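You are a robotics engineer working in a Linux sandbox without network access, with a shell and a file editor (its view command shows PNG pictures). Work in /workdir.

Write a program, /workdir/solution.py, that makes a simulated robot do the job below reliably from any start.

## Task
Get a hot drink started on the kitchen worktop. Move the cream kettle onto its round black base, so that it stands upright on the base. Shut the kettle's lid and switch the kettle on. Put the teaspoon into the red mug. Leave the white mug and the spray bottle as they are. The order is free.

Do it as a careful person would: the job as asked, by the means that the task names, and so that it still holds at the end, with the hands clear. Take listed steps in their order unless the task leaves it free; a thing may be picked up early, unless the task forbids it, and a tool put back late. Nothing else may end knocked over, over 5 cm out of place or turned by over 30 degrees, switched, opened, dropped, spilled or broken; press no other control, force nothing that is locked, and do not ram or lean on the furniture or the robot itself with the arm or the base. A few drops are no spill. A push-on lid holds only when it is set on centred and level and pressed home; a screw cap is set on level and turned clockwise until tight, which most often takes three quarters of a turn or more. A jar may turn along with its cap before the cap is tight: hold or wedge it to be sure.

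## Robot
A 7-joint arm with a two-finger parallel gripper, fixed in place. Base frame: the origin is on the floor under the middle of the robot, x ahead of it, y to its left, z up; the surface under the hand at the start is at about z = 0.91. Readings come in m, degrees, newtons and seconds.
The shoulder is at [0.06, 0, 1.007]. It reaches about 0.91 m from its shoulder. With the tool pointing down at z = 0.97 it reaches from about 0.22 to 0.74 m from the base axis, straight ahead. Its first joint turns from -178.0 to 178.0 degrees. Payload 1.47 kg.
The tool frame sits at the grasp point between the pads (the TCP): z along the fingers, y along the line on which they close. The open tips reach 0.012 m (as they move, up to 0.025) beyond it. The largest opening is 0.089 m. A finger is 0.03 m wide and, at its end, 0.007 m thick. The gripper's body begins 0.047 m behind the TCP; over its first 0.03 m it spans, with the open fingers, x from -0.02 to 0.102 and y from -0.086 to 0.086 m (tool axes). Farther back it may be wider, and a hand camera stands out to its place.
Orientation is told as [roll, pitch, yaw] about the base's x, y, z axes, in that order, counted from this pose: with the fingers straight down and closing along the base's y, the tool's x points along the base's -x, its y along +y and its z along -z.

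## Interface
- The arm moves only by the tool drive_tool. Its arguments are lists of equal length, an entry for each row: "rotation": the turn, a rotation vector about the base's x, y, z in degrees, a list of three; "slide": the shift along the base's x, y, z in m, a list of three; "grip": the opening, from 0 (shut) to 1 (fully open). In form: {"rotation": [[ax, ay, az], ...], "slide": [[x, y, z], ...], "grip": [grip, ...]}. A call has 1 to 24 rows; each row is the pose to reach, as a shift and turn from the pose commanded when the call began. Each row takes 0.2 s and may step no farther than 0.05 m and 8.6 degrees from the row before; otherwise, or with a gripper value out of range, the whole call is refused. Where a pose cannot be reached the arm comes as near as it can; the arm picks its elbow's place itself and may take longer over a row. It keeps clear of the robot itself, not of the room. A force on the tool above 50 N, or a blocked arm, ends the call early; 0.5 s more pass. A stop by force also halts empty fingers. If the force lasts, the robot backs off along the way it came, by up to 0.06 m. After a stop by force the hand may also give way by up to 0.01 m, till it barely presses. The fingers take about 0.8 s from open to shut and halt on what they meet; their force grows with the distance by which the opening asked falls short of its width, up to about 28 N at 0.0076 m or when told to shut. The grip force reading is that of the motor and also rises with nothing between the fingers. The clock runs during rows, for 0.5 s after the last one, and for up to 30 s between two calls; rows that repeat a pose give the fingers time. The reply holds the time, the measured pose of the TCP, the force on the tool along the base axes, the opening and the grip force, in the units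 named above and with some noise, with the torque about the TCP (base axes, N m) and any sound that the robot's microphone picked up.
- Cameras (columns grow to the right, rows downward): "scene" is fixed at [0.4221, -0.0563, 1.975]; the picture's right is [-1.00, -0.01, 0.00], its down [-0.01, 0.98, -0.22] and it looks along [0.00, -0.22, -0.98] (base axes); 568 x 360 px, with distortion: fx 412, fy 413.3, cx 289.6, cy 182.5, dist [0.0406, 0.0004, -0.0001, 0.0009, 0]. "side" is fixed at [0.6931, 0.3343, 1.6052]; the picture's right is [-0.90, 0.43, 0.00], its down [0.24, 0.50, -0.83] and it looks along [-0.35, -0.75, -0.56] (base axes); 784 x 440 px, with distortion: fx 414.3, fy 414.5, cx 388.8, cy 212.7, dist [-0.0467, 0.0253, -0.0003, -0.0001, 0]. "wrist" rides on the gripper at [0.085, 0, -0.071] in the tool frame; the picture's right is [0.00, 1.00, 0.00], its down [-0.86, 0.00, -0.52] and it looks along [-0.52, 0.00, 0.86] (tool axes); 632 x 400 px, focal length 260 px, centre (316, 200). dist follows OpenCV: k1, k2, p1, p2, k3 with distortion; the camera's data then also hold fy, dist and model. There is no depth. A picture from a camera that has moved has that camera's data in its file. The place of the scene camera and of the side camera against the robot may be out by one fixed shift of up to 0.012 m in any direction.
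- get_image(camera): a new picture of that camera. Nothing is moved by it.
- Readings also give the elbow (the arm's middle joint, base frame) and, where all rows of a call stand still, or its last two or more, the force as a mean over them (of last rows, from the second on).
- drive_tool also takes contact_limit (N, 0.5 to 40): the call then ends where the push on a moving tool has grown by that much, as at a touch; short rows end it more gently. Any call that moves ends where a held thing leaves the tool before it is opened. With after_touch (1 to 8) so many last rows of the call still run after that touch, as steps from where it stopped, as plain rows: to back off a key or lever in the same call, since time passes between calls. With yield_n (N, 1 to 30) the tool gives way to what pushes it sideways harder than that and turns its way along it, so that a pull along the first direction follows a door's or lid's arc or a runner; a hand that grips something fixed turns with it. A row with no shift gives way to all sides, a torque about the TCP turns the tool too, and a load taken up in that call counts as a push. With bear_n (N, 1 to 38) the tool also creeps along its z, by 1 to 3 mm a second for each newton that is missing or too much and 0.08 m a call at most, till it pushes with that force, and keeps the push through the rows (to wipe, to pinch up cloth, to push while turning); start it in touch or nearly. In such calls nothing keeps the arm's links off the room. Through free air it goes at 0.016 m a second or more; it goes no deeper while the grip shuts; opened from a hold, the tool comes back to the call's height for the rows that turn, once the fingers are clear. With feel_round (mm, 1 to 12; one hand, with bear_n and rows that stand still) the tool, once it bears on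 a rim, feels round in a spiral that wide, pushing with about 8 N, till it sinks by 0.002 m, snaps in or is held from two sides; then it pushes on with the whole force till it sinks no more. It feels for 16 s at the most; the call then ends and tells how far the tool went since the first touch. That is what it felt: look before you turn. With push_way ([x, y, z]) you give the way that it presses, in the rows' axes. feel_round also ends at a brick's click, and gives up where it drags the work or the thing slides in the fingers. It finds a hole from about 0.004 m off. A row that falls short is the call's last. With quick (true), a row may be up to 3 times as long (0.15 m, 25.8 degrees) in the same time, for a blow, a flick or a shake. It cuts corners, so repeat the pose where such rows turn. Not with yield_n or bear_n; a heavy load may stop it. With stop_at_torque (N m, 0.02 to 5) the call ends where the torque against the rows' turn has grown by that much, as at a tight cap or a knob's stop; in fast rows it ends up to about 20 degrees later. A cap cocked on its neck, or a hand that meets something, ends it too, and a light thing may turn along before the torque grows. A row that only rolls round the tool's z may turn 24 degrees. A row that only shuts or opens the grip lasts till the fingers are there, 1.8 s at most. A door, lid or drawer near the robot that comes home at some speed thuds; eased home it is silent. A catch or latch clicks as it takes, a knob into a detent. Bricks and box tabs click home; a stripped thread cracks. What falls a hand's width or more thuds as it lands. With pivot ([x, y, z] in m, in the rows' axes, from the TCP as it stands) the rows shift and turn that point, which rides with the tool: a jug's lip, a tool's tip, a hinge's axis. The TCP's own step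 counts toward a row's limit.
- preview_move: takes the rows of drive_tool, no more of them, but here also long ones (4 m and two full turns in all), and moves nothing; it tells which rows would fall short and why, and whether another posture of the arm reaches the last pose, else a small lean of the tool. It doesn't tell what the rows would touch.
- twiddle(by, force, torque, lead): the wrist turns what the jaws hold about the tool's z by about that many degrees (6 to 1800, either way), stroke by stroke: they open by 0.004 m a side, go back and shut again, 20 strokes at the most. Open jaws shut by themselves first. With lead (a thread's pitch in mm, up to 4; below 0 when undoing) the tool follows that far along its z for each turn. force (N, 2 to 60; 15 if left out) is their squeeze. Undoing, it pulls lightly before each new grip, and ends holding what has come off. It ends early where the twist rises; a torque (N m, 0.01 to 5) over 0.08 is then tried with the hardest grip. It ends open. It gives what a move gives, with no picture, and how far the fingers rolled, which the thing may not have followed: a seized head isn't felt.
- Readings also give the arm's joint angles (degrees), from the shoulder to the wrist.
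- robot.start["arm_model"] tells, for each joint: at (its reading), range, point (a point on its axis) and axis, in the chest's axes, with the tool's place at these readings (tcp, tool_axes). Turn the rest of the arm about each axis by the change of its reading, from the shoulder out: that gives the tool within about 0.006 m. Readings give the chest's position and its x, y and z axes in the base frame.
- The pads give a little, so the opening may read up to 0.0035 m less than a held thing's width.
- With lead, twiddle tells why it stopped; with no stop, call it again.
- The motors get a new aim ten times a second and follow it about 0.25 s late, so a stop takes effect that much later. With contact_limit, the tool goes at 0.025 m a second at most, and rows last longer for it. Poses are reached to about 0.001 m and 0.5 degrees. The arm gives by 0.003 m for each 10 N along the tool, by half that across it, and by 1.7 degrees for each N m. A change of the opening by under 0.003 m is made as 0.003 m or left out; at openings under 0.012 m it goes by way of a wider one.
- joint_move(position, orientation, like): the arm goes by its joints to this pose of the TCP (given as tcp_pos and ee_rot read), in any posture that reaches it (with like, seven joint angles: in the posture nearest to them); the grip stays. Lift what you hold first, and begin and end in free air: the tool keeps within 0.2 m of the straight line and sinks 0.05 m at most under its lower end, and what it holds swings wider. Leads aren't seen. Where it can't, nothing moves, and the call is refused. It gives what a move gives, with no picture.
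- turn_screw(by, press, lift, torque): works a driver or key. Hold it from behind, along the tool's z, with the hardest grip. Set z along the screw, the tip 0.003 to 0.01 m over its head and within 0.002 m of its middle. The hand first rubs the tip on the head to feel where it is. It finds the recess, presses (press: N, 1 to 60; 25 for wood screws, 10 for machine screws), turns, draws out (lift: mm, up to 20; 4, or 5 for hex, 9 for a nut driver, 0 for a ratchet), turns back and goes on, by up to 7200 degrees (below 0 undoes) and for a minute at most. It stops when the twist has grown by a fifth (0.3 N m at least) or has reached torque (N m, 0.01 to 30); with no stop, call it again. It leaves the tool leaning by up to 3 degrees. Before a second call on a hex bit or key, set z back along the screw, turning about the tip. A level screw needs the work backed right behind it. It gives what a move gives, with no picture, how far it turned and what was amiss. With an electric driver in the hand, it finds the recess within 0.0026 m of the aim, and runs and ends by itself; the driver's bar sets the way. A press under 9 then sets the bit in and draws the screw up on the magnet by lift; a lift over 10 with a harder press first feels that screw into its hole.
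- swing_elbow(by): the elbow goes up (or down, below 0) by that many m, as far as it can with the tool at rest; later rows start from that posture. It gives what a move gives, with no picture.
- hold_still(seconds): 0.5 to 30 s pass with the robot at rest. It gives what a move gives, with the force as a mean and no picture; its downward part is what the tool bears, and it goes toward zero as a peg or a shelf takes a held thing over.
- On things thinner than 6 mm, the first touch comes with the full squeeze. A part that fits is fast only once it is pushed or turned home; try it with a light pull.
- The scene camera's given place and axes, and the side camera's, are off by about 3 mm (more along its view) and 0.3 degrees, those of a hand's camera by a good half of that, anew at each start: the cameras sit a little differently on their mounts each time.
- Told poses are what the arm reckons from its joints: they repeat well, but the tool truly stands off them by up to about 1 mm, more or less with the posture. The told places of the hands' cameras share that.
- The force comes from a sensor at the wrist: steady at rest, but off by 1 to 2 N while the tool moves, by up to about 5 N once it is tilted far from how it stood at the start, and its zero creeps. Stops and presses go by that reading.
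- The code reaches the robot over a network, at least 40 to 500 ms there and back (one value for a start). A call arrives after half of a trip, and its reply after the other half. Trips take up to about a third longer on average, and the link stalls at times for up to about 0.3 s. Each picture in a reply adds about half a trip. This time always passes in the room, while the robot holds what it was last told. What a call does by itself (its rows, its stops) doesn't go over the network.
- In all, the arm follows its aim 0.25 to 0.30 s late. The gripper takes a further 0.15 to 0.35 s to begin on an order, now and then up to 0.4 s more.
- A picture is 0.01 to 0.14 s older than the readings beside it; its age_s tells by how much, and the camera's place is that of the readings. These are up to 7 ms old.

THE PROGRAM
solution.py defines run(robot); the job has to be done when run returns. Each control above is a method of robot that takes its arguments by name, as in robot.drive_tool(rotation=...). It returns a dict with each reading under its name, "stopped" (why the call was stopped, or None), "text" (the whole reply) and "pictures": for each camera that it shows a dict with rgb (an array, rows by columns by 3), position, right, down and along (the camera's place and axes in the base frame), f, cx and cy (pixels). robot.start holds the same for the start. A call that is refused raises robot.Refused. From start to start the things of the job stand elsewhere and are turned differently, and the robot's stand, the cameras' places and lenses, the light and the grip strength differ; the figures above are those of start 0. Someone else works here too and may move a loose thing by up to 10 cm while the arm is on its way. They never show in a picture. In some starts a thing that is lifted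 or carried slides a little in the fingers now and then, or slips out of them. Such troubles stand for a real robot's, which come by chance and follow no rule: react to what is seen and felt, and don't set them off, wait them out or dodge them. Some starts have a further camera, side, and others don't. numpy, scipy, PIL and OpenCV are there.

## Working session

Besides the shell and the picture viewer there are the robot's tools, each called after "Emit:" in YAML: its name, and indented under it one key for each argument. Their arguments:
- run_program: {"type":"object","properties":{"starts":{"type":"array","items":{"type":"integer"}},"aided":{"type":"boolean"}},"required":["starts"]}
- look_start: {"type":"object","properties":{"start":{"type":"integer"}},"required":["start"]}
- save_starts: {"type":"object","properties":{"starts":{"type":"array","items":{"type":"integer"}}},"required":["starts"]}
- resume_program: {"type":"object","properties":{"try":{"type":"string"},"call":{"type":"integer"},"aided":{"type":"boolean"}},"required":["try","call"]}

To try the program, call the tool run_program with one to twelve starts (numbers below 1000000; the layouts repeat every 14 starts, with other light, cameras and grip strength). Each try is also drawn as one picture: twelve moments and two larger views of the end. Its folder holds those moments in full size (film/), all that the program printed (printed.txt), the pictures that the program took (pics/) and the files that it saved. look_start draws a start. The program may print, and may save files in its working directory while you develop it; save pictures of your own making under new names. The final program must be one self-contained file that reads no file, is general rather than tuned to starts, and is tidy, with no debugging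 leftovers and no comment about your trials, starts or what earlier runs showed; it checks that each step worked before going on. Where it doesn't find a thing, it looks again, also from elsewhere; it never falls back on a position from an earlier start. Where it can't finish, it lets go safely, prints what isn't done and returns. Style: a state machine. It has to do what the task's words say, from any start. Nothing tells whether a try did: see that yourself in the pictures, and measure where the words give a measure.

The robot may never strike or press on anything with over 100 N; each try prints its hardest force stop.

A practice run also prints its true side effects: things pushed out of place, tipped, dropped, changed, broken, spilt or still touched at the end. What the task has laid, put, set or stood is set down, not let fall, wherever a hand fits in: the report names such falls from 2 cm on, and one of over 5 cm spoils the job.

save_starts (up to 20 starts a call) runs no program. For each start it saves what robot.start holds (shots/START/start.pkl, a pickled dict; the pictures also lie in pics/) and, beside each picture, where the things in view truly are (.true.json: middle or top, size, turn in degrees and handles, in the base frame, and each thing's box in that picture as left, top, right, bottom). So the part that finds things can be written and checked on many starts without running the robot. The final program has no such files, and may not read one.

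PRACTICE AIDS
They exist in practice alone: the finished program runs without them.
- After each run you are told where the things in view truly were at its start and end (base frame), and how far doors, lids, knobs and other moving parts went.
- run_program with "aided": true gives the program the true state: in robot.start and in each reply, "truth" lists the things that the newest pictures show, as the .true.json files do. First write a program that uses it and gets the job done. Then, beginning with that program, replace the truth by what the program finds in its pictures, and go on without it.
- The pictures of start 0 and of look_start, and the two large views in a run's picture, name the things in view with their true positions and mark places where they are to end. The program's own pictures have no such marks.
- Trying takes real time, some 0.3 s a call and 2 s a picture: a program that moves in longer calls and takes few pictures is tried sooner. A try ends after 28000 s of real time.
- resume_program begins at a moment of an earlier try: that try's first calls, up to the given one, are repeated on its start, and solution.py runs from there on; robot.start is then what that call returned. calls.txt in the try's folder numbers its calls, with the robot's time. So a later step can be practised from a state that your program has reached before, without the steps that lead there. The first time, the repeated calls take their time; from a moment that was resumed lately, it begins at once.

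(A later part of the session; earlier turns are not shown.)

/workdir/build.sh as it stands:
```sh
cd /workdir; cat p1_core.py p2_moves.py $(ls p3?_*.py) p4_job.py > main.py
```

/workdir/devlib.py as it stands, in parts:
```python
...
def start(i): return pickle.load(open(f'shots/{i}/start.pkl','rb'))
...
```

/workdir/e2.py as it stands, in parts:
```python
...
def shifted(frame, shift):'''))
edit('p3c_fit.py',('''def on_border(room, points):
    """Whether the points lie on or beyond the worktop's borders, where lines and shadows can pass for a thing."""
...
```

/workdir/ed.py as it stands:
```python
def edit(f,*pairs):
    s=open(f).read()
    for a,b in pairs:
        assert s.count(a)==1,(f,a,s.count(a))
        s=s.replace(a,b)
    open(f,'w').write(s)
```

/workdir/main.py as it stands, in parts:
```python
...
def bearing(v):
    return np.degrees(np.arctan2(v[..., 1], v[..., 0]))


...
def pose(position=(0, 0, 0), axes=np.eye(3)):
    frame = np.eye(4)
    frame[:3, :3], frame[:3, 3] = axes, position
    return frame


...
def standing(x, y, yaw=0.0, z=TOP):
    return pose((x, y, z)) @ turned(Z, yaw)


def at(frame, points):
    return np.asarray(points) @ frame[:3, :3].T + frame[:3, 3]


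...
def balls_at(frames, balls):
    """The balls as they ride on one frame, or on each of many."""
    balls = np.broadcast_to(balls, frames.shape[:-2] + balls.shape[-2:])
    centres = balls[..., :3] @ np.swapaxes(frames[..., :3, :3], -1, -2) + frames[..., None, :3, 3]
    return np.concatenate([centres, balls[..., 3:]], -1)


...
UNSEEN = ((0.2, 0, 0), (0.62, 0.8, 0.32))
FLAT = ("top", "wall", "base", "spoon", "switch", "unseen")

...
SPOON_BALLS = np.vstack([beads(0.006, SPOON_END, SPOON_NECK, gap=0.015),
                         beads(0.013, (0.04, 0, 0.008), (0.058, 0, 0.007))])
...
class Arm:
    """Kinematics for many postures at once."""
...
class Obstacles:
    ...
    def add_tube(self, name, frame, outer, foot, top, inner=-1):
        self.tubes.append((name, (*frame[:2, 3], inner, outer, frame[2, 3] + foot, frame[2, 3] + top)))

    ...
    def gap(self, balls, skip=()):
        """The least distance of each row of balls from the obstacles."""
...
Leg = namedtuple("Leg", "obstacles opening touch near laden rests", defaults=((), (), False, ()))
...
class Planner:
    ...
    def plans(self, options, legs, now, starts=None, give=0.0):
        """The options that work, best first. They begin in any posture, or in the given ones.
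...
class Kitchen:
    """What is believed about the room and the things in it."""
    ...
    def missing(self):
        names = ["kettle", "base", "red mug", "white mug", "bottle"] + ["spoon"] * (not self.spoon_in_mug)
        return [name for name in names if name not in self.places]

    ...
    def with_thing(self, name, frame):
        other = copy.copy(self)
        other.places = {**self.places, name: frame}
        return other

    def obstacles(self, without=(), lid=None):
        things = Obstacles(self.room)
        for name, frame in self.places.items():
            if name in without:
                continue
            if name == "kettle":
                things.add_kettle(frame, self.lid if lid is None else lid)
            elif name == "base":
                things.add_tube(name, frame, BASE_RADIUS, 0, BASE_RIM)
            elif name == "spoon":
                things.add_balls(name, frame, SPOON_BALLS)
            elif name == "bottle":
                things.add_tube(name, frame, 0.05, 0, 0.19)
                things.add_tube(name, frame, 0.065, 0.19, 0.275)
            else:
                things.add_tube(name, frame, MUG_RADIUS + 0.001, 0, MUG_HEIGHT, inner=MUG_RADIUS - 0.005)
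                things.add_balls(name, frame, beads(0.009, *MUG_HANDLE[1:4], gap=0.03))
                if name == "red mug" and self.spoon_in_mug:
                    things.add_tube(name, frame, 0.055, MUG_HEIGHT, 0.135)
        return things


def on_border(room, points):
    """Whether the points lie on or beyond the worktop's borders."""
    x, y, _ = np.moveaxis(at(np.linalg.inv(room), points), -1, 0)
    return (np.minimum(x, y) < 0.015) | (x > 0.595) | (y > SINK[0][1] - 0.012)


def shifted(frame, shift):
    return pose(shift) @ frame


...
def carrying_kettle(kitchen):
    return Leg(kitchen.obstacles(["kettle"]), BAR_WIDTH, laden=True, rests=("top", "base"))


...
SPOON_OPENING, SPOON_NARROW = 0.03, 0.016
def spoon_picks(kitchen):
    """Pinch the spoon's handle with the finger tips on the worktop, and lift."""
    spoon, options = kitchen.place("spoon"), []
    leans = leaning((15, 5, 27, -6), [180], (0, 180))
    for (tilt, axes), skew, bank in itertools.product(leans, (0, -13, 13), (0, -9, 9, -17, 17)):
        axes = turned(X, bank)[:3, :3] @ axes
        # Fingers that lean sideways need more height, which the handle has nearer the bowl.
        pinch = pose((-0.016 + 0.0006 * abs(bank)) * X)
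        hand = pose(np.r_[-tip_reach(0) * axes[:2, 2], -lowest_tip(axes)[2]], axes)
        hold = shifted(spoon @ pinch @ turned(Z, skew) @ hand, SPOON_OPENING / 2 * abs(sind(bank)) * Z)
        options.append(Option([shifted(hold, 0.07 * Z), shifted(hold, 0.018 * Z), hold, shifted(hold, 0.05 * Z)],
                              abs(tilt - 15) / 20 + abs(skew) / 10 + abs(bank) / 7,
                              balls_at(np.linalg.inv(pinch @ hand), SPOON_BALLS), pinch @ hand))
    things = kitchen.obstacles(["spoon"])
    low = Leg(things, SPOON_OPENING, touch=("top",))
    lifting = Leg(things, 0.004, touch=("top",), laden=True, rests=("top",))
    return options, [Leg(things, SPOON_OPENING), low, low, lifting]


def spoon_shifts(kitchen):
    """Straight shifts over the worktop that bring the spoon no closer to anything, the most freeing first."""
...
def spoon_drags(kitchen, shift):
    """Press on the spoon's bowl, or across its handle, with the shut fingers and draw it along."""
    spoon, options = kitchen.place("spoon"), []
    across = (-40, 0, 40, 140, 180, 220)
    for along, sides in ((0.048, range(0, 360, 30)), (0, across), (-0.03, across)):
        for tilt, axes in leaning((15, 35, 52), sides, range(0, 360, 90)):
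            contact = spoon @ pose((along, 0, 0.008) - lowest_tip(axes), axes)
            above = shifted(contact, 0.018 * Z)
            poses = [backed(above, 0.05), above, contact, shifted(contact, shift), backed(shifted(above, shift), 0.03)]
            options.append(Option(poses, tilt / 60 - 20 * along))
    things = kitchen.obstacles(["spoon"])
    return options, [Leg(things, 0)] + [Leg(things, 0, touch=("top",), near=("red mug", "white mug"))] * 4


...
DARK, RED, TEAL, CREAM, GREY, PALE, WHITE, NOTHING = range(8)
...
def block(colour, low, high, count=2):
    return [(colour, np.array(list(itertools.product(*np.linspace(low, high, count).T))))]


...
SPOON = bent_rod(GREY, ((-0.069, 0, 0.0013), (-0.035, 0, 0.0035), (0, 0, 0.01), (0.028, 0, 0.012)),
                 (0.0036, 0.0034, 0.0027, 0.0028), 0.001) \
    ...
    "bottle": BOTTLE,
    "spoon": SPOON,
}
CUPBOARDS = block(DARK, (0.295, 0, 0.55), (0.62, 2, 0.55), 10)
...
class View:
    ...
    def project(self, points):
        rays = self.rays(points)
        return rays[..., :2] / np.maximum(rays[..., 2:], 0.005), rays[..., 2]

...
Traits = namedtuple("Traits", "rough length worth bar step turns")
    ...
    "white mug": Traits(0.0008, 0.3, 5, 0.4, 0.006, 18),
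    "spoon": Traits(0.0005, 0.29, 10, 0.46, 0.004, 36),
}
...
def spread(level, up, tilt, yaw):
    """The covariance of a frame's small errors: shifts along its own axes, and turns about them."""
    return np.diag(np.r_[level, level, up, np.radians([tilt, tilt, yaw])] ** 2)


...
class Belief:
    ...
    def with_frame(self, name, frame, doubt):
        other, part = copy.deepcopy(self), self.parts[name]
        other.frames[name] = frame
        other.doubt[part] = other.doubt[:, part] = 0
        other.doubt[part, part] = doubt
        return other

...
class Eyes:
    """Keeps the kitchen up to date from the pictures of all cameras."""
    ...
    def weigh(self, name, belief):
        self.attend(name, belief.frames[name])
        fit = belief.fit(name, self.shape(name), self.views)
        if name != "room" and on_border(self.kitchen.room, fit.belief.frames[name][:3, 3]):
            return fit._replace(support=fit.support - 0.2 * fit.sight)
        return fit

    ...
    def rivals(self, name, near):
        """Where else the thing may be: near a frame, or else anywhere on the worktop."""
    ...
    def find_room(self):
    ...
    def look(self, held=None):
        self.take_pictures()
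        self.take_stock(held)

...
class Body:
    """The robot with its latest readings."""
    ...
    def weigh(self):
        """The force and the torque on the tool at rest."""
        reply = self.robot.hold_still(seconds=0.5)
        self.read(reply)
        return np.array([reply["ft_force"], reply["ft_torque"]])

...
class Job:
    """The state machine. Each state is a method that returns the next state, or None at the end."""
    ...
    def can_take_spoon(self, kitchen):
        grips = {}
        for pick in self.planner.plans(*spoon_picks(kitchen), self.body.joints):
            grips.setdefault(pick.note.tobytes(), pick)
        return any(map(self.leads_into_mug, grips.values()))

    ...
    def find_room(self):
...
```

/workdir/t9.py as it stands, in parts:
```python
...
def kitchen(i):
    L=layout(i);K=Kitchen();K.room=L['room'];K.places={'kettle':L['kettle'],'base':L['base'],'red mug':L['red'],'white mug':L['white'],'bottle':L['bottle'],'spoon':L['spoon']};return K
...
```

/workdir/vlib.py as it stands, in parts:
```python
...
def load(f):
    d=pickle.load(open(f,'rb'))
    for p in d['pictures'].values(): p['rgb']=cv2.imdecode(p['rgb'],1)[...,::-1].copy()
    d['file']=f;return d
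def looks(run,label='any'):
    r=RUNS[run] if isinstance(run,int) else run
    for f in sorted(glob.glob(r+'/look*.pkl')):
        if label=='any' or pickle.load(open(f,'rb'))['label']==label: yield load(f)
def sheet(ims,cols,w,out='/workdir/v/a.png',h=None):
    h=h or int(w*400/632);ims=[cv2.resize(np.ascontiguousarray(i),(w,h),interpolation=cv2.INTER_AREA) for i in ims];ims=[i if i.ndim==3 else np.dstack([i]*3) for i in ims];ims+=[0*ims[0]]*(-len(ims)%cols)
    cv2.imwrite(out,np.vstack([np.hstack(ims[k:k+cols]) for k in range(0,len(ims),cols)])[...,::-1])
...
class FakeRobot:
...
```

Emit:
run_program:
  starts: [126,127,128,129,130,131,132]

```text
start 126: the program ran to its end; ended at 247 s after 156 calls; force stops 0; side effects: none; picture: runs/039_start126/film.png
truly, at the start (base frame, m): kettle middle [0.495, -0.493, 1.008], turned 148.0 degrees; kettle base top [0.298, -0.63, 0.927], turned -66.0 degrees; kettle lid middle [0.476, -0.482, 1.166], turned to 81.9 degrees (shut 0.0, open 82.0); kettle switch middle [0.526, -0.399, 0.932], turned to -0.0 degrees (shut 0.0, open 14.0); teaspoon middle [0.376, -0.107, 0.917], turned -165.0 degrees; mug middle [0.596, -0.154, 0.957], turned -47.0 degrees; mug middle [0.424, -0.255, 0.957], turned -95.0 degrees; tea bag middle [0.284, -0.241, 0.915]
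truly, at the end (base frame, m): kettle middle [0.272, -0.613, 1.024], turned 146.0 degrees; kettle lid middle [0.295, -0.629, 1.125], turned to -0.0 degrees (shut 0.0, open 82.0); kettle switch middle [0.305, -0.521, 0.939], turned to 14.0 degrees (shut 0.0, open 14.0); teaspoon middle [0.604, -0.142, 0.98], turned -179.0 degrees; mug middle [0.596, -0.154, 0.957], turned -46.0 degrees; kettle base middle [0.298, -0.63, 0.921], turned -66.0 degrees; tea bag middle [0.284, -0.241, 0.915]; top drawer middle [0.317, -0.428, 0.787], slid to 0.0 (shut 0.0, open 0.475); mug middle [0.424, -0.255, 0.957], turned -95.0 degrees
truly, parts that move: kettle lid turns from 0 (shut) to 82 (open) degrees: 81.9 at the start, -0 to 81.9 on the way, -0 at the end; kettle switch turns from 0 (shut) to 14 (open) degrees: -0 at the start, -0 to 14 on the way, 14 at the end; spray bottle trigger turns from 0 (shut) to 20 (open) degrees: -0 at the start, -0 to -0 on the way, -0 at the end; socket switch turns from -7 (shut) to 7 (open) degrees: -7 at the start, -7 to -7 on the way, -7 at the end; second socket switch turns from -7 (shut) to 7 (open) degrees: 7 at the start, 7 to 7 on the way, 7 at the end; top drawer slides from 0 (shut) to 475 (open) mm: 0 at the start, 0 to 0 on the way, 0 at the end; second drawer slides from 0 (shut) to 475 (open) mm: 0 at the start, 0 to 0 on the way, 0 at the end; microwave door turns from 0 (shut) to 100 (open) degrees: 0 at the start, 0 to 0 on the way, 0 at the end
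find room
survey
decide
tip lid
press lid
decide
lift kettle
carry kettle
set kettle down
inspect kettle
decide
take spoon
put spoon
inspect mug
decide
press switch
inspect switch
decide
finish

start 127: the program ran to its end; ended at 285 s after 164 calls; force stops 0; side effects: none; picture: runs/039_start127/film.png
truly, at the start (base frame, m): kettle middle [0.631, -0.515, 1.008], turned -128.0 degrees; kettle base top [0.279, -0.492, 0.927], turned -59.0 degrees; kettle lid middle [0.618, -0.532, 1.166], turned to 81.9 degrees (shut 0.0, open 82.0); kettle switch middle [0.54, -0.474, 0.932], turned to -0.0 degrees (shut 0.0, open 14.0); teaspoon middle [0.561, 0.031, 0.917], turned 59.0 degrees; mug middle [0.667, -0.225, 0.957], turned 174.0 degrees; tea bag middle [0.354, -0.17, 0.915]
truly, at the end (base frame, m): kettle middle [0.261, -0.518, 1.024], turned -127.0 degrees; kettle lid middle [0.278, -0.496, 1.125], turned to -0.0 degrees (shut 0.0, open 82.0); kettle switch middle [0.17, -0.478, 0.939], turned to 14.0 degrees (shut 0.0, open 14.0); teaspoon middle [0.686, -0.249, 0.981], turned 91.0 degrees; mug middle [0.667, -0.225, 0.957], turned 174.0 degrees; kettle base middle [0.279, -0.492, 0.921], turned -59.0 degrees; microwave door middle [-0.082, -0.73, 0.993], turned to 0.0 degrees (shut 0.0, open 100.0)
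truly, parts that move: kettle lid turns from 0 (shut) to 82 (open) degrees: 81.9 at the start, -0 to 81.9 on the way, -0 at the end; kettle switch turns from 0 (shut) to 14 (open) degrees: -0 at the start, -0 to 14 on the way, 14 at the end; spray bottle trigger turns from 0 (shut) to 20 (open) degrees: -0 at the start, -0 to -0 on the way, -0 at the end; socket switch turns from -7 (shut) to 7 (open) degrees: -7 at the start, -7 to -7 on the way, -7 at the end; second socket switch turns from -7 (shut) to 7 (open) degrees: 7 at the start, 7 to 7 on the way, 7 at the end; top drawer slides from 0 (shut) to 475 (open) mm: 0 at the start, 0 to 0 on the way, 0 at the end; microwave door turns from 0 (shut) to 100 (open) degrees: 0 at the start, 0 to 0 on the way, 0 at the end; tap spout turns from 0 (shut) to 60 (open) degrees: 0 at the start, 0 to 0 on the way, 0 at the end
find room
survey
decide
tip lid
press lid
decide
lift kettle
carry kettle
set kettle down
inspect kettle
decide
take spoon
put spoon
inspect mug
decide
press switch
inspect switch
decide
finish

start 128: the program ran to its end; ended at 257 s after 164 calls; force stops 0; side effects: none; picture: runs/039_start128/film.png
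truly, at the start (base frame, m): kettle middle [0.598, -0.056, 1.008], turned 5.0 degrees; kettle base top [0.643, -0.263, 0.927], turned -169.0 degrees; kettle lid middle [0.62, -0.054, 1.166], turned to 81.9 degrees (shut 0.0, open 82.0); kettle switch middle [0.631, -0.15, 0.932], turned to -0.0 degrees (shut 0.0, open 14.0); teaspoon middle [0.41, 0.289, 0.917], turned 179.0 degrees; mug middle [0.657, 0.275, 0.957], turned -110.0 degrees; tea bag middle [0.371, 0.08, 0.915]
truly, at the end (base frame, m): kettle middle [0.639, -0.231, 1.024], turned 98.0 degrees; kettle lid middle [0.642, -0.259, 1.125], turned to -0.0 degrees (shut 0.0, open 82.0); kettle switch middle [0.73, -0.195, 0.939], turned to 14.0 degrees (shut 0.0, open 14.0); teaspoon middle [0.683, 0.301, 0.981], turned -150.0 degrees; mug middle [0.657, 0.275, 0.957], turned -110.0 degrees; second socket switch middle [0.879, -0.015, 1.167], turned to 7.0 degrees (shut -7.0, open 7.0); socket switch middle [0.879, 0.015, 1.167], turned to -7.0 degrees (shut -7.0, open 7.0); kettle base middle [0.643, -0.263, 0.921], turned -169.0 degrees; spray bottle middle [0.76, 0.25, 1.045], turned -90.0 degrees; spray bottle trigger middle [0.76, 0.287, 1.135], turned to -0.0 degrees (shut 0.0, open 20.0); mug middle [0.48, 0.17, 0.957], turned -50.0 degrees; tea bag middle [0.371, 0.08, 0.915]
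truly, parts that move: kettle lid turns from 0 (shut) to 82 (open) degrees: 81.9 at the start, -0 to 81.9 on the way, -0 at the end; kettle switch turns from 0 (shut) to 14 (open) degrees: -0 at the start, -0 to 14 on the way, 14 at the end; spray bottle trigger turns from 0 (shut) to 20 (open) degrees: -0 at the start, -0 to -0 on the way, -0 at the end; socket switch turns from -7 (shut) to 7 (open) degrees: -7 at the start, -7 to -7 on the way, -7 at the end; second socket switch turns from -7 (shut) to 7 (open) degrees: 7 at the start, 7 to 7 on the way, 7 at the end; top drawer slides from 0 (shut) to 475 (open) mm: 0 at the start, 0 to 0 on the way, 0 at the end; microwave door turns from 0 (shut) to 100 (open) degrees: 0 at the start, 0 to 0 on the way, 0 at the end; tap lever turns from 0 (shut) to 40 (open) degrees: 0 at the start, 0 to 0 on the way, 0 at the end
find room
survey
decide
tip lid
press lid
decide
lift kettle
carry kettle
set kettle down
inspect kettle
decide
take spoon
put spoon
inspect mug
decide
press switch
inspect switch
decide
finish

start 129: the program ran to its end; ended at 280 s after 171 calls; force stops 0; side effects: none; picture: runs/039_start129/film.png
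truly, at the start (base frame, m): kettle middle [0.566, -0.491, 1.008], turned -141.0 degrees; kettle base top [0.208, -0.574, 0.927], turned -15.0 degrees; kettle lid middle [0.549, -0.505, 1.166], turned to 81.9 degrees (shut 0.0, open 82.0); kettle switch middle [0.487, -0.431, 0.932], turned to -0.0 degrees (shut 0.0, open 14.0); teaspoon middle [0.598, -0.143, 0.917], turned -5.0 degrees; mug middle [0.531, 0.024, 0.957], turned 138.0 degrees; tea bag middle [0.319, -0.205, 0.915]; mug middle [0.46, -0.219, 0.957], turned -95.0 degrees
truly, at the end (base frame, m): kettle middle [0.177, -0.579, 1.024], turned -176.0 degrees; kettle lid middle [0.205, -0.578, 1.125], turned to -0.0 degrees (shut 0.0, open 82.0); kettle switch middle [0.148, -0.485, 0.939], turned to 14.0 degrees (shut 0.0, open 14.0); teaspoon middle [0.55, -0.009, 0.981], turned 106.0 degrees; mug middle [0.531, 0.024, 0.957], turned 138.0 degrees; kettle base middle [0.208, -0.574, 0.921], turned -15.0 degrees; tea bag middle [0.319, -0.205, 0.915]; mug middle [0.46, -0.219, 0.957], turned -95.0 degrees; top drawer middle [0.352, -0.392, 0.787], slid to 0.0 (shut 0.0, open 0.475)
truly, parts that move: kettle lid turns from 0 (shut) to 82 (open) degrees: 81.9 at the start, -0 to 81.9 on the way, -0 at the end; kettle switch turns from 0 (shut) to 14 (open) degrees: -0 at the start, -0 to 14 on the way, 14 at the end; spray bottle trigger turns from 0 (shut) to 20 (open) degrees: -0 at the start, -0 to -0 on the way, -0 at the end; tap spout turns from 0 (shut) to 60 (open) degrees: 0 at the start, 0 to 0 on the way, 0 at the end; socket switch turns from -7 (shut) to 7 (open) degrees: -7 at the start, -7 to -7 on the way, -7 at the end; second socket switch turns from -7 (shut) to 7 (open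) degrees: 7 at the start, 7 to 7 on the way, 7 at the end; top drawer slides from 0 (shut) to 475 (open) mm: 0 at the start, 0 to 0 on the way, 0 at the end; microwave door turns from 0 (shut) to 100 (open) degrees: 0 at the start, 0 to 0 on the way, 0 at the end
find room
survey
decide
tip lid
press lid
decide
lift kettle
carry kettle
set kettle down
inspect kettle
decide
take spoon
put spoon
inspect mug
decide
press switch
inspect switch
decide
finish

start 130: the program ran to its end; ended at 365 s after 226 calls; force stops 0; side effects: none; picture: runs/039_start130/film.png
truly, at the start (base frame, m): kettle middle [0.647, -0.044, 1.008], turned 101.0 degrees; kettle base top [0.391, -0.188, 0.927], turned 123.0 degrees; kettle lid middle [0.643, -0.023, 1.166], turned to 81.9 degrees (shut 0.0, open 82.0); kettle switch middle [0.738, -0.003, 0.932], turned to -0.0 degrees (shut 0.0, open 14.0); teaspoon middle [0.311, 0.226, 0.917], turned 87.0 degrees; mug middle [0.402, 0.368, 0.957], turned -3.0 degrees; mug middle [0.48, 0.17, 0.957], turned -50.0 degrees; tea bag middle [0.371, 0.08, 0.915]
truly, at the end (base frame, m): kettle middle [0.421, -0.174, 1.024], turned 26.0 degrees; kettle lid middle [0.396, -0.186, 1.125], turned to -0.0 degrees (shut 0.0, open 82.0); kettle switch middle [0.484, -0.249, 0.939], turned to 14.0 degrees (shut 0.0, open 14.0); teaspoon middle [0.405, 0.368, 0.98], turned 179.0 degrees; mug middle [0.402, 0.368, 0.957], turned -3.0 degrees; kettle base middle [0.391, -0.188, 0.921], turned 123.0 degrees; tea bag middle [0.385, 0.073, 0.915]
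truly, parts that move: kettle lid turns from 0 (shut) to 82 (open) degrees: 81.9 at the start, -0 to 81.9 on the way, -0 at the end; kettle switch turns from 0 (shut) to 14 (open) degrees: -0 at the start, -0 to 14 on the way, 14 at the end; spray bottle trigger turns from 0 (shut) to 20 (open) degrees: -0 at the start, -0 to -0 on the way, -0 at the end; socket switch turns from -7 (shut) to 7 (open) degrees: -7 at the start, -7 to -7 on the way, -7 at the end; second socket switch turns from -7 (shut) to 7 (open) degrees: 7 at the start, 7 to 7 on the way, 7 at the end; top drawer slides from 0 (shut) to 475 (open) mm: 0 at the start, 0 to 0 on the way, 0 at the end; second drawer slides from 0 (shut) to 475 (open) mm: 0 at the start, 0 to 0 on the way, 0 at the end; microwave door turns from 0 (shut) to 100 (open) degrees: 0 at the start, 0 to 0 on the way, 0 at the end
find room
survey
decide
tip lid
press lid
decide
lift kettle
carry kettle
set kettle down
inspect kettle
decide
take spoon
  trouble: the fingers missed the spoon
recover
survey
decide
take spoon
drag spoon
decide
take spoon
put spoon
  trouble: a move was stopped: the held thing left the tool; the commanded pose is now the measured one
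recover
  the spoon slipped out
survey
decide
take spoon
put spoon
inspect mug
decide
press switch
inspect switch
decide
finish

start 131: the program ran to its end; ended at 259 s after 151 calls; force stops 0; side effects: none; picture: runs/039_start131/film.png
truly, at the start (base frame, m): kettle middle [0.508, -0.482, 1.008], turned -135.0 degrees; kettle base top [0.334, -0.665, 0.927], turned -5.0 degrees; kettle lid middle [0.493, -0.498, 1.166], turned to 81.9 degrees (shut 0.0, open 82.0); kettle switch middle [0.423, -0.431, 0.932], turned to -0.0 degrees (shut 0.0, open 14.0); teaspoon middle [0.489, -0.061, 0.917], turned -92.0 degrees; mug middle [0.383, -0.177, 0.957], turned 46.0 degrees; tea bag middle [0.319, -0.276, 0.915]
truly, at the end (base frame, m): kettle middle [0.313, -0.69, 1.024], turned -137.0 degrees; kettle lid middle [0.333, -0.671, 1.125], turned to -0.0 degrees (shut 0.0, open 82.0); kettle switch middle [0.23, -0.636, 0.939], turned to 14.0 degrees (shut 0.0, open 14.0); teaspoon middle [0.385, -0.174, 0.98], turned -136.0 degrees; mug middle [0.383, -0.177, 0.957], turned 46.0 degrees; kettle base middle [0.334, -0.665, 0.921], turned -5.0 degrees; top drawer middle [0.352, -0.463, 0.787], slid to 0.0 (shut 0.0, open 0.475); tea bag middle [0.319, -0.276, 0.915]; microwave door middle [-0.117, -0.836, 0.993], turned to 0.0 degrees (shut 0.0, open 100.0); mug middle [0.46, -0.29, 0.957], turned -95.0 degrees
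truly, parts that move: kettle lid turns from 0 (shut) to 82 (open) degrees: 81.9 at the start, -0 to 81.9 on the way, -0 at the end; kettle switch turns from 0 (shut) to 14 (open) degrees: -0 at the start, -0 to 14 on the way, 14 at the end; spray bottle trigger turns from 0 (shut) to 20 (open) degrees: -0 at the start, -0 to -0 on the way, -0 at the end; socket switch turns from -7 (shut) to 7 (open) degrees: -7 at the start, -7 to -7 on the way, -7 at the end; second socket switch turns from -7 (shut) to 7 (open) degrees: 7 at the start, 7 to 7 on the way, 7 at the end; top drawer slides from 0 (shut) to 475 (open) mm: 0 at the start, 0 to 0 on the way, 0 at the end; second drawer slides from 0 (shut) to 475 (open) mm: 0 at the start, 0 to 0 on the way, 0 at the end; microwave door turns from 0 (shut) to 100 (open) degrees: 0 at the start, 0 to 0 on the way, 0 at the end
find room
survey
decide
tip lid
press lid
decide
lift kettle
carry kettle
set kettle down
inspect kettle
decide
take spoon
put spoon
inspect mug
decide
press switch
inspect switch
decide
finish

start 132: the program ran to its end; ended at 286 s after 164 calls; force stops 0; side effects: none; picture: runs/039_start132/film.png
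truly, at the start (base frame, m): kettle middle [0.707, -0.037, 1.008], turned 177.0 degrees; kettle base top [0.383, -0.115, 0.927], turned 156.0 degrees; kettle lid middle [0.685, -0.037, 1.166], turned to 81.9 degrees (shut 0.0, open 82.0); kettle switch middle [0.688, 0.061, 0.932], turned to -0.0 degrees (shut 0.0, open 14.0); teaspoon middle [0.373, 0.146, 0.917], turned 100.0 degrees; mug middle [0.517, 0.274, 0.957], turned 120.0 degrees; tea bag middle [0.371, 0.03, 0.915]; mug middle [0.48, 0.12, 0.957], turned -50.0 degrees; kettle base middle [0.383, -0.115, 0.921], turned 156.0 degrees
truly, at the end (base frame, m): kettle middle [0.359, -0.105, 1.024], turned 157.0 degrees; kettle lid middle [0.384, -0.116, 1.125], turned to -0.0 degrees (shut 0.0, open 82.0); kettle switch middle [0.374, -0.008, 0.939], turned to 14.0 degrees (shut 0.0, open 14.0); teaspoon middle [0.543, 0.254, 0.98], turned -172.0 degrees; mug middle [0.517, 0.274, 0.957], turned 120.0 degrees; tea bag middle [0.371, 0.03, 0.915]; mug middle [0.48, 0.12, 0.957], turned -50.0 degrees; kettle base middle [0.383, -0.115, 0.921], turned 156.0 degrees; top drawer middle [0.527, -0.079, 0.787], slid to 0.0 (shut 0.0, open 0.475); spray bottle middle [0.76, 0.2, 1.045], turned -90.0 degrees; spray bottle trigger middle [0.76, 0.237, 1.135], turned to -0.0 degrees (shut 0.0, open 20.0)
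truly, parts that move: kettle lid turns from 0 (shut) to 82 (open) degrees: 81.9 at the start, -0 to 81.9 on the way, -0 at the end; kettle switch turns from 0 (shut) to 14 (open) degrees: -0 at the start, -0 to 14 on the way, 14 at the end; spray bottle trigger turns from 0 (shut) to 20 (open) degrees: -0 at the start, -0 to -0 on the way, -0 at the end; top drawer slides from 0 (shut) to 475 (open) mm: 0 at the start, 0 to 0 on the way, 0 at the end; second socket switch turns from -7 (shut) to 7 (open) degrees: 7 at the start, 7 to 7 on the way, 7 at the end; socket switch turns from -7 (shut) to 7 (open) degrees: -7 at the start, -7 to -7 on the way, -7 at the end
find room
survey
decide
tip lid
press lid
decide
lift kettle
carry kettle
set kettle down
inspect kettle
decide
take spoon
put spoon
inspect mug
decide
press switch
inspect switch
decide
finish
```

View /workdir/runs/039_start130/film.png

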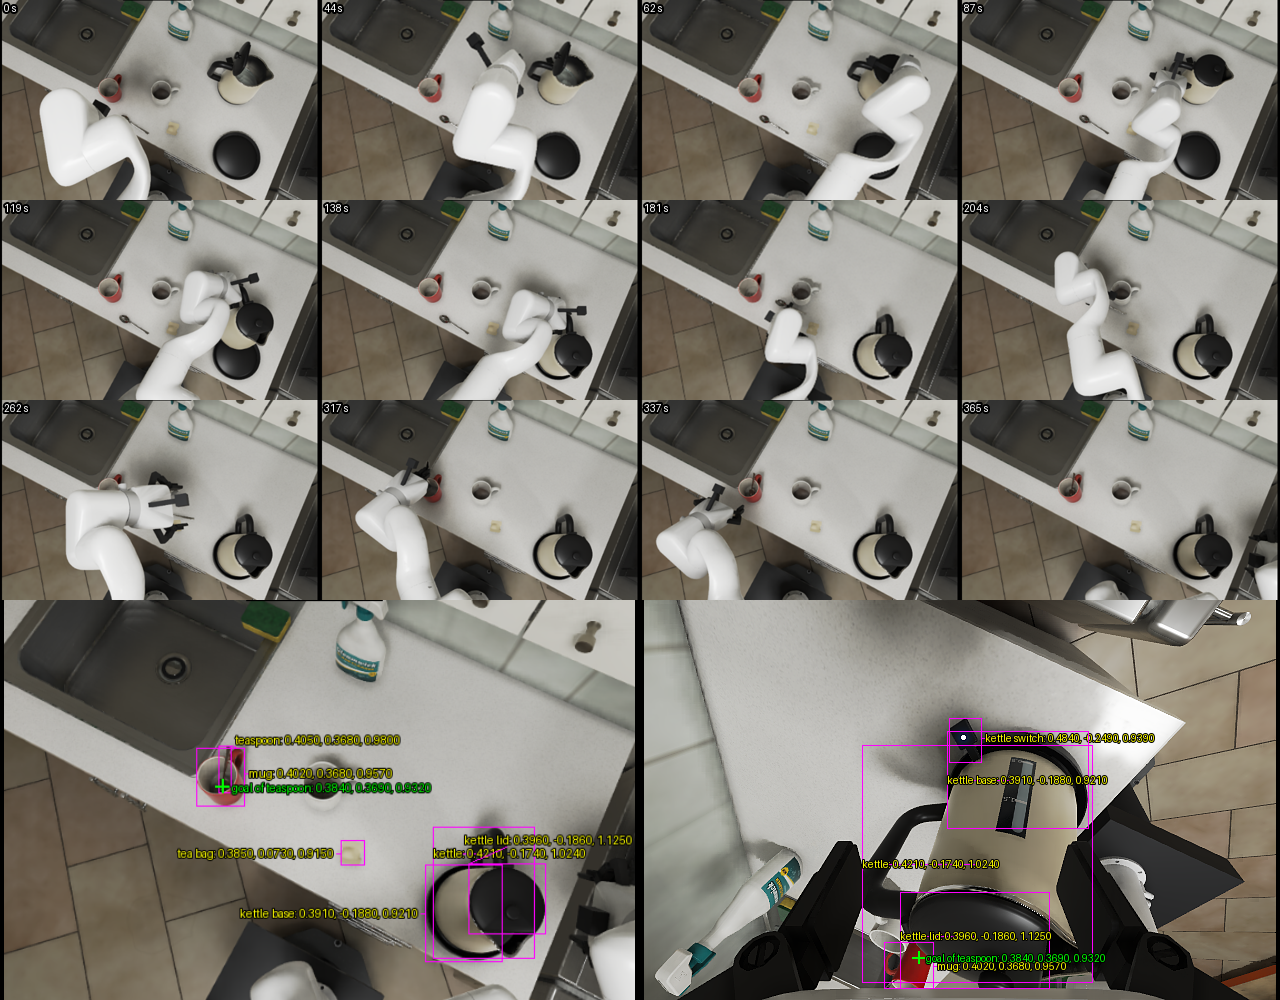

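```bash
cd /workdir && cp main.py main_run039.py; ls runs/039_start130/pics | grep wrist | grep png | tr '\n' ' '; python3 - <<'E'
import json,glob
n=0
for f in sorted(glob.glob('/workdir/shots/*/**/*.true.json',recursive=True)):
    d=json.load(open(f));L=d if isinstance(d,list) else d.get('things',d)
    for t in L:
        if isinstance(t,dict) and t.get('name')=='tea bag' and n<2: print(f,t);n+=1
E
```

```text
000_wrist.png 002_wrist.png 008_wrist.png 017_wrist.png 025_wrist.png 032_wrist.png 040_wrist.png 063_wrist.png 075_wrist.png 087_wrist.png 095_wrist.png 102_wrist.png 111_wrist.png 119_wrist.png 135_wrist.png 141_wrist.png 149_wrist.png 159_wrist.png 165_wrist.png 183_wrist.png 190_wrist.png 202_wrist.png 216_wrist.png 221_wrist.png 229_wrist.png 237_wrist.png 251_wrist.png /workdir/shots/0/pics/000_scene.true.json {'name': 'tea bag', 'centre': [0.284, -0.241, 0.915], 'corners': [[0.292, -0.271, 0.918], [0.315, -0.238, 0.915], [0.274, -0.21, 0.917], [0.253, -0.244, 0.919]], 'top_z': 0.919, 'box': [328, 197, 353, 220]}
/workdir/shots/0/pics/000_side.true.json {'name': 'tea bag', 'centre': [0.284, -0.241, 0.915], 'corners': [[0.292, -0.271, 0.918], [0.315, -0.238, 0.915], [0.274, -0.21, 0.917], [0.253, -0.244, 0.919]], 'top_z': 0.919, 'box': [431, 285, 453, 301]}
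```

```bash
cd /workdir && python3 - <<'E'
import cv2,vlib
ims=[cv2.imread('runs/039_start130/pics/%s_wrist.png'%n)[...,::-1] for n in ('111','135','141','149','159','165','183','190','202')]
vlib.sheet(ims,3,420)
E
```

```text
(no output)
```

View /workdir/v/a.png

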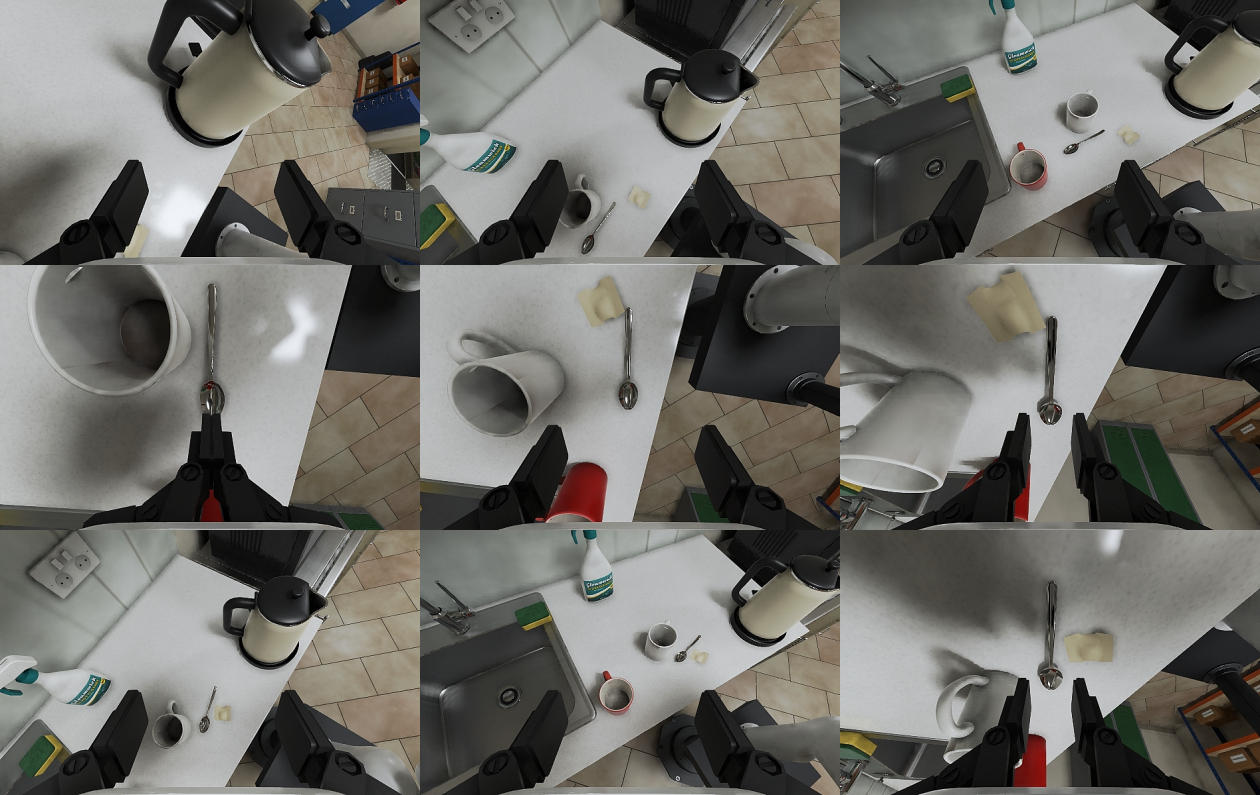

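```bash
cd /workdir && python3 - <<'E'
from ed import edit
edit('p1_core.py',('FLAT = ("top", "wall", "base", "spoon", "switch", "unseen")','FLAT = ("top", "wall", "base", "spoon", "tea bag", "switch", "unseen")'))
edit('p2_moves.py',
('''            elif name == "bottle":''','''            elif name == "tea bag":
                things.add_tube(name, frame, 0.024, 0, 0.008)
            elif name == "bottle":'''),
('laden=True, rests=("top", "base"))','laden=True, rests=("top", "base", "tea bag"))'),
('''    low = Leg(things, SPOON_OPENING, touch=("top",))
    lifting = Leg(things, 0.004, touch=("top",), laden=True, rests=("top",))''',
'''    low = Leg(things, SPOON_OPENING, touch=("top",), near=("tea bag",))
    lifting = low._replace(opening=0.004, laden=True, rests=("top", "tea bag"))'''),
('''    return options, [Leg(things, 0)] + [Leg(things, 0, touch=("top",), near=("red mug", "white mug"))] * 4''',
'''    return options, [Leg(things, 0)] + [Leg(things, 0, touch=("top",), near=("red mug", "white mug", "tea bag"))] * 4'''),
)
edit('p3a_shapes.py',('''    "spoon": SPOON,
''','''    "tea bag": block(CREAM, (-0.0205, -0.0245, 0.005), (0.0205, 0.0245, 0.007)),
    "spoon": SPOON,
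'''))
edit('p3c_fit.py',('''    "spoon": Traits(''','''    "tea bag": Traits(0.002, 0.18, 2, 0.45, 0.006, 5),
    "spoon": Traits('''))
E
sh build.sh
cat > s43.py <<'E'
# replay logged looks: tea bag and spoon errors
import glob,pickle,sys,numpy as np,vlib,devtruth,time
from main import *
for r in sorted(sum([glob.glob('runs/%s*'%a) for a in sys.argv[1:]],[])):
    ds=[d for d in vlib.looks(r)];tb=[t['centre'] for d in ds for t in d['truth'] if t['name']=='tea bag'][0]
    rb=vlib.FakeRobot(ds[0],('scene','wrist'));b=Body(rb);k=Kitchen();e=Eyes(b,k);o=[]
    for n,d in enumerate(ds[:4]+[d for d in ds if d['label']=='take spoon'][:1]):
        rb.d=d;b.joints,b.width,b.tool=d['joints'],d['width'],d['tool']
        e.find_room() if n==0 else e.look()
        p=k.places.get('tea bag');o.append('--' if p is None else '%.0f%s'%(1000*np.linalg.norm(p[:2,3]-tb[:2]),'' if 'tea bag' in e.confirmed else '~'))
    print(r[5:],' '.join(o),k.missing())
E
OMP_NUM_THREADS=1 python3 s43.py 031 & OMP_NUM_THREADS=1 python3 s43.py 027 033 038; wait
```

```text
031_start28 1 1 1 2 1 []
031_start29 3 2 2~ 2 2 []
031_start30 1 1 1 1~ 1 ['kettle']
031_start31 4 4 2 3 2 ['kettle']
031_start32 5 4 2 2~ 2~ []
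031_start33 4 4 2 2~ 2 ['kettle']
031_start34 1 1 1 1 1 ['kettle']
031_start39 -- -- -- -- 3 ['kettle']
031_start41 4 3 2~ 2~ 2 []
031_start53 2 2 1 1 1 ['kettle']
027_start21 3 3 2 2 2 ['kettle']
027_start22 6 5 4 3 3 ['kettle']
027_start23 6 5 3 3 3 []
027_start24 0 0 0 0~ 0 []
027_start26 4 3 2 2 2 ['kettle', 'base']
027_start27 3 3 2 2 1 []
033_start44 -- -- 2 2~ 2~ []
033_start47 1 1 0 0 0 ['kettle']
033_start49 1 1 1 1 1 ['kettle']
038_start112 2 2 2 2 2 []
038_start115 1 0 0~ 0 1~ []
038_start116 -- -- -- -- -- []
```

```bash
cd /workdir && cat > s44.py <<'E'
import glob,pickle,sys,numpy as np,vlib,devtruth,time
from main import *
ims=[]
for r in ('runs/038_start116','runs/031_start39','runs/033_start44'):
    ds=[d for d in vlib.looks(r)];tb=[t for d in ds for t in d['truth'] if t['name']=='tea bag'][0];c=np.array(tb['corners'])
    rb=vlib.FakeRobot(ds[0],('scene','wrist'));b=Body(rb);k=Kitchen();e=Eyes(b,k);o=[]
    for n,d in enumerate(ds[:3]):
        rb.d=d;b.joints,b.width,b.tool=d['joints'],d['width'],d['tool']
        e.find_room() if n==0 else e.look()
        F=standing(*tb['centre'][:2],bearing(c[1]-c[0]));f=e.weigh('tea bag',e.belief.with_frame('tea bag',F,spread(.004,.0003,.05,10)))
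        o.append('%.2f/%.2f'%(f.support,f.sight)+' best %.2f'%max([x.support for x in e.rivals('tea bag',None)],default=-9))
        if n==2:
            for v in e.views:
                p=v.project(F[:3,3])[0];ims+=[cv2.getRectSubPix(np.uint8(v.image),(80,60),tuple(p.tolist())),cv2.getRectSubPix(np.uint8(255*v.plain[CREAM]),(80,60),tuple(p.tolist()))]
    print(r,o)
vlib.sheet(ims,4,200)
E
OMP_NUM_THREADS=1 python3 s44.py
```

```text
runs/038_start116 ['-0.62/1.97 best -0.32', '-0.15/0.99 best -0.19', '-0.50/1.98 best -0.44']
runs/031_start39 ['-0.10/1.81 best -0.06', '-0.13/1.85 best -0.14', '0.17/1.94 best 0.05']
runs/033_start44 ['-0.03/0.98 best -0.07', '0.05/0.70 best 0.02', '0.56/1.74 best 0.46']
```

View /workdir/v/a.png

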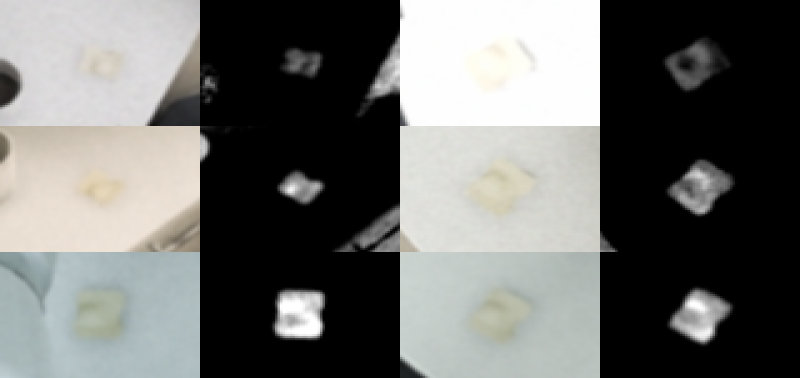

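```bash
cd /workdir && sed -i 's/"tea bag": Traits(0.002, 0.18, 2, 0.45, 0.006, 5)/"tea bag": Traits(0.002, 0.18, 2, 0.22, 0.006, 5)/' p3c_fit.py && sh build.sh && sed -i 's/,k.missing())/)/' s43.py && (OMP_NUM_THREADS=1 python3 s43.py 031 036 > o1.txt & OMP_NUM_THREADS=1 python3 s43.py 027 033 038 037 > o2.txt; wait; cat o1.txt o2.txt | sed 's/_start/:/' | paste - - )
```

```text
031:28 1 1 1 2 1	031:29 3 2 2 2 2
031:30 1 1 1 1 1	031:31 4 4 2 3 2
031:32 5 4 2 2~ 2~	031:33 4 4 2 2 2
031:34 1 1 1 1 1	031:39 2 2 0 0 0
031:41 4 3 2 2~ 2	031:53 2 2 1 1 1
036:112 2 2 2 2	036:113 1 1 0 0
036:115 1 1 0 1	036:116 -- -- 1 1
027:21 3 3 2 2 2	027:22 6 5 4 3 3
027:23 6 5 3 3 3	027:24 0 0 0 0~ 0
027:26 4 3 2 2 2	027:27 3 3 2 2 1
033:44 3 3 1 1~ 1~	033:47 1 1 0 0 0
033:49 1 1 1 1 1	037:112 2 2 2 2
037:114 3 3 1 1~	037:115 1 1 1 1
037:116 -- -- -- 1	037:124 9 8 6 6
038:112 2 2 2 2 2	038:115 1 0 0 0 1
038:116 -- -- -- 1 1	
```

```bash
cd /workdir; cat t17.py | head -40; python3 - <<'E'
from t9 import *
print(at(np.linalg.inv(kitchen(4).room),(0.371,0.08,.915)),at(np.linalg.inv(kitchen(0).room),(0.284,-0.241,.915)))
E
```

```text
from t15 import *
import pickle,types
for i,sp in pickle.load(open('bad%s.pkl'%sys.argv[1],'rb')):
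    s=start(i);P=Planner(Arm(s));q=np.array(s['joint angles']);K=kitchen(i);K.places['kettle']=shifted(K.places['base'],.017*Z);K.lid=0;K.places['spoon']=sp;t=time.time()
    j=Job.__new__(Job);j.planner=P;j.kitchen=K;j.body=types.SimpleNamespace(joints=q);S=spoon_shifts(K);r='FAIL';why=''
    for n,shift in enumerate(S[:12]):
        d=P.plans(*spoon_drags(K,shift),q)
        if len(d)<=10: why+='d';continue
        if j.can_take_spoon(K.with_thing('spoon',shifted(sp,shift))): r='ok%d'%n;why='';break
        why+='t'
    print('%d:%s%s/%d/%.0fs'%(i,r,why,len(S),time.time()-t),end=' ',flush=True)
[0.091 0.43  0.005] [0.091 0.43  0.005]
```

```bash
cd /workdir && cat > t18.py <<'E'
from t9 import *
import types
rng=np.random.default_rng(int(sys.argv[1]));res=[]
def verdict(j,K,P,q):
    j.kitchen=K
    if j.can_take_spoon(K): return 'take'
    sp=K.places['spoon']
    for shift in spoon_shifts(K)[:12]:
        if len(P.plans(*spoon_drags(K,shift),q))>10 and j.can_take_spoon(K.with_thing('spoon',shifted(sp,shift))): return 'drag'
    return 'FAIL'
while len(res)<40:
    i=int(rng.integers(14));K=kitchen(i);K.places['kettle']=shifted(K.places['base'],.017*Z);K.lid=0
    tb=K.room@pose((.091,.43,0));sp=standing(*(tb[:2,3]+rng.uniform(-.1,.1,2)),rng.uniform(0,360));K.places['spoon']=sp
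    B=balls_at(sp,SPOON_BALLS)[None];K2=K.with_thing('tea bag',tb);g=K2.obstacles(['spoon']).gap(B,('top',))[0]
    if not -0.005<g<0.025 or on_border(K.room,B[0,:,:3]).any(): continue
    s=start(i);P=Planner(Arm(s));q=np.array(s['joint angles']);j=Job.__new__(Job);j.planner=P;j.body=types.SimpleNamespace(joints=q)
    res.append((verdict(j,K,P,q),verdict(j,K2,P,q)))
    if res[-1][1]=='FAIL': print(i,res[-1],'%.3f'%g)
import collections;print(collections.Counter(res))
E
OMP_NUM_THREADS=1 python3 t18.py 1 & OMP_NUM_THREADS=1 python3 t18.py 2; wait
```

```text
13 ('FAIL', 'FAIL') -0.004
Counter({('take', 'take'): 28, ('drag', 'drag'): 10, ('take', 'drag'): 1, ('FAIL', 'FAIL'): 1})
3 ('drag', 'FAIL') 0.002
Counter({('take', 'take'): 31, ('drag', 'drag'): 8, ('drag', 'FAIL'): 1})
```

```bash
cd /workdir && sh build.sh && cp main.py solution.py && awk 'length>120' solution.py | wc -l
```

```text
0
```

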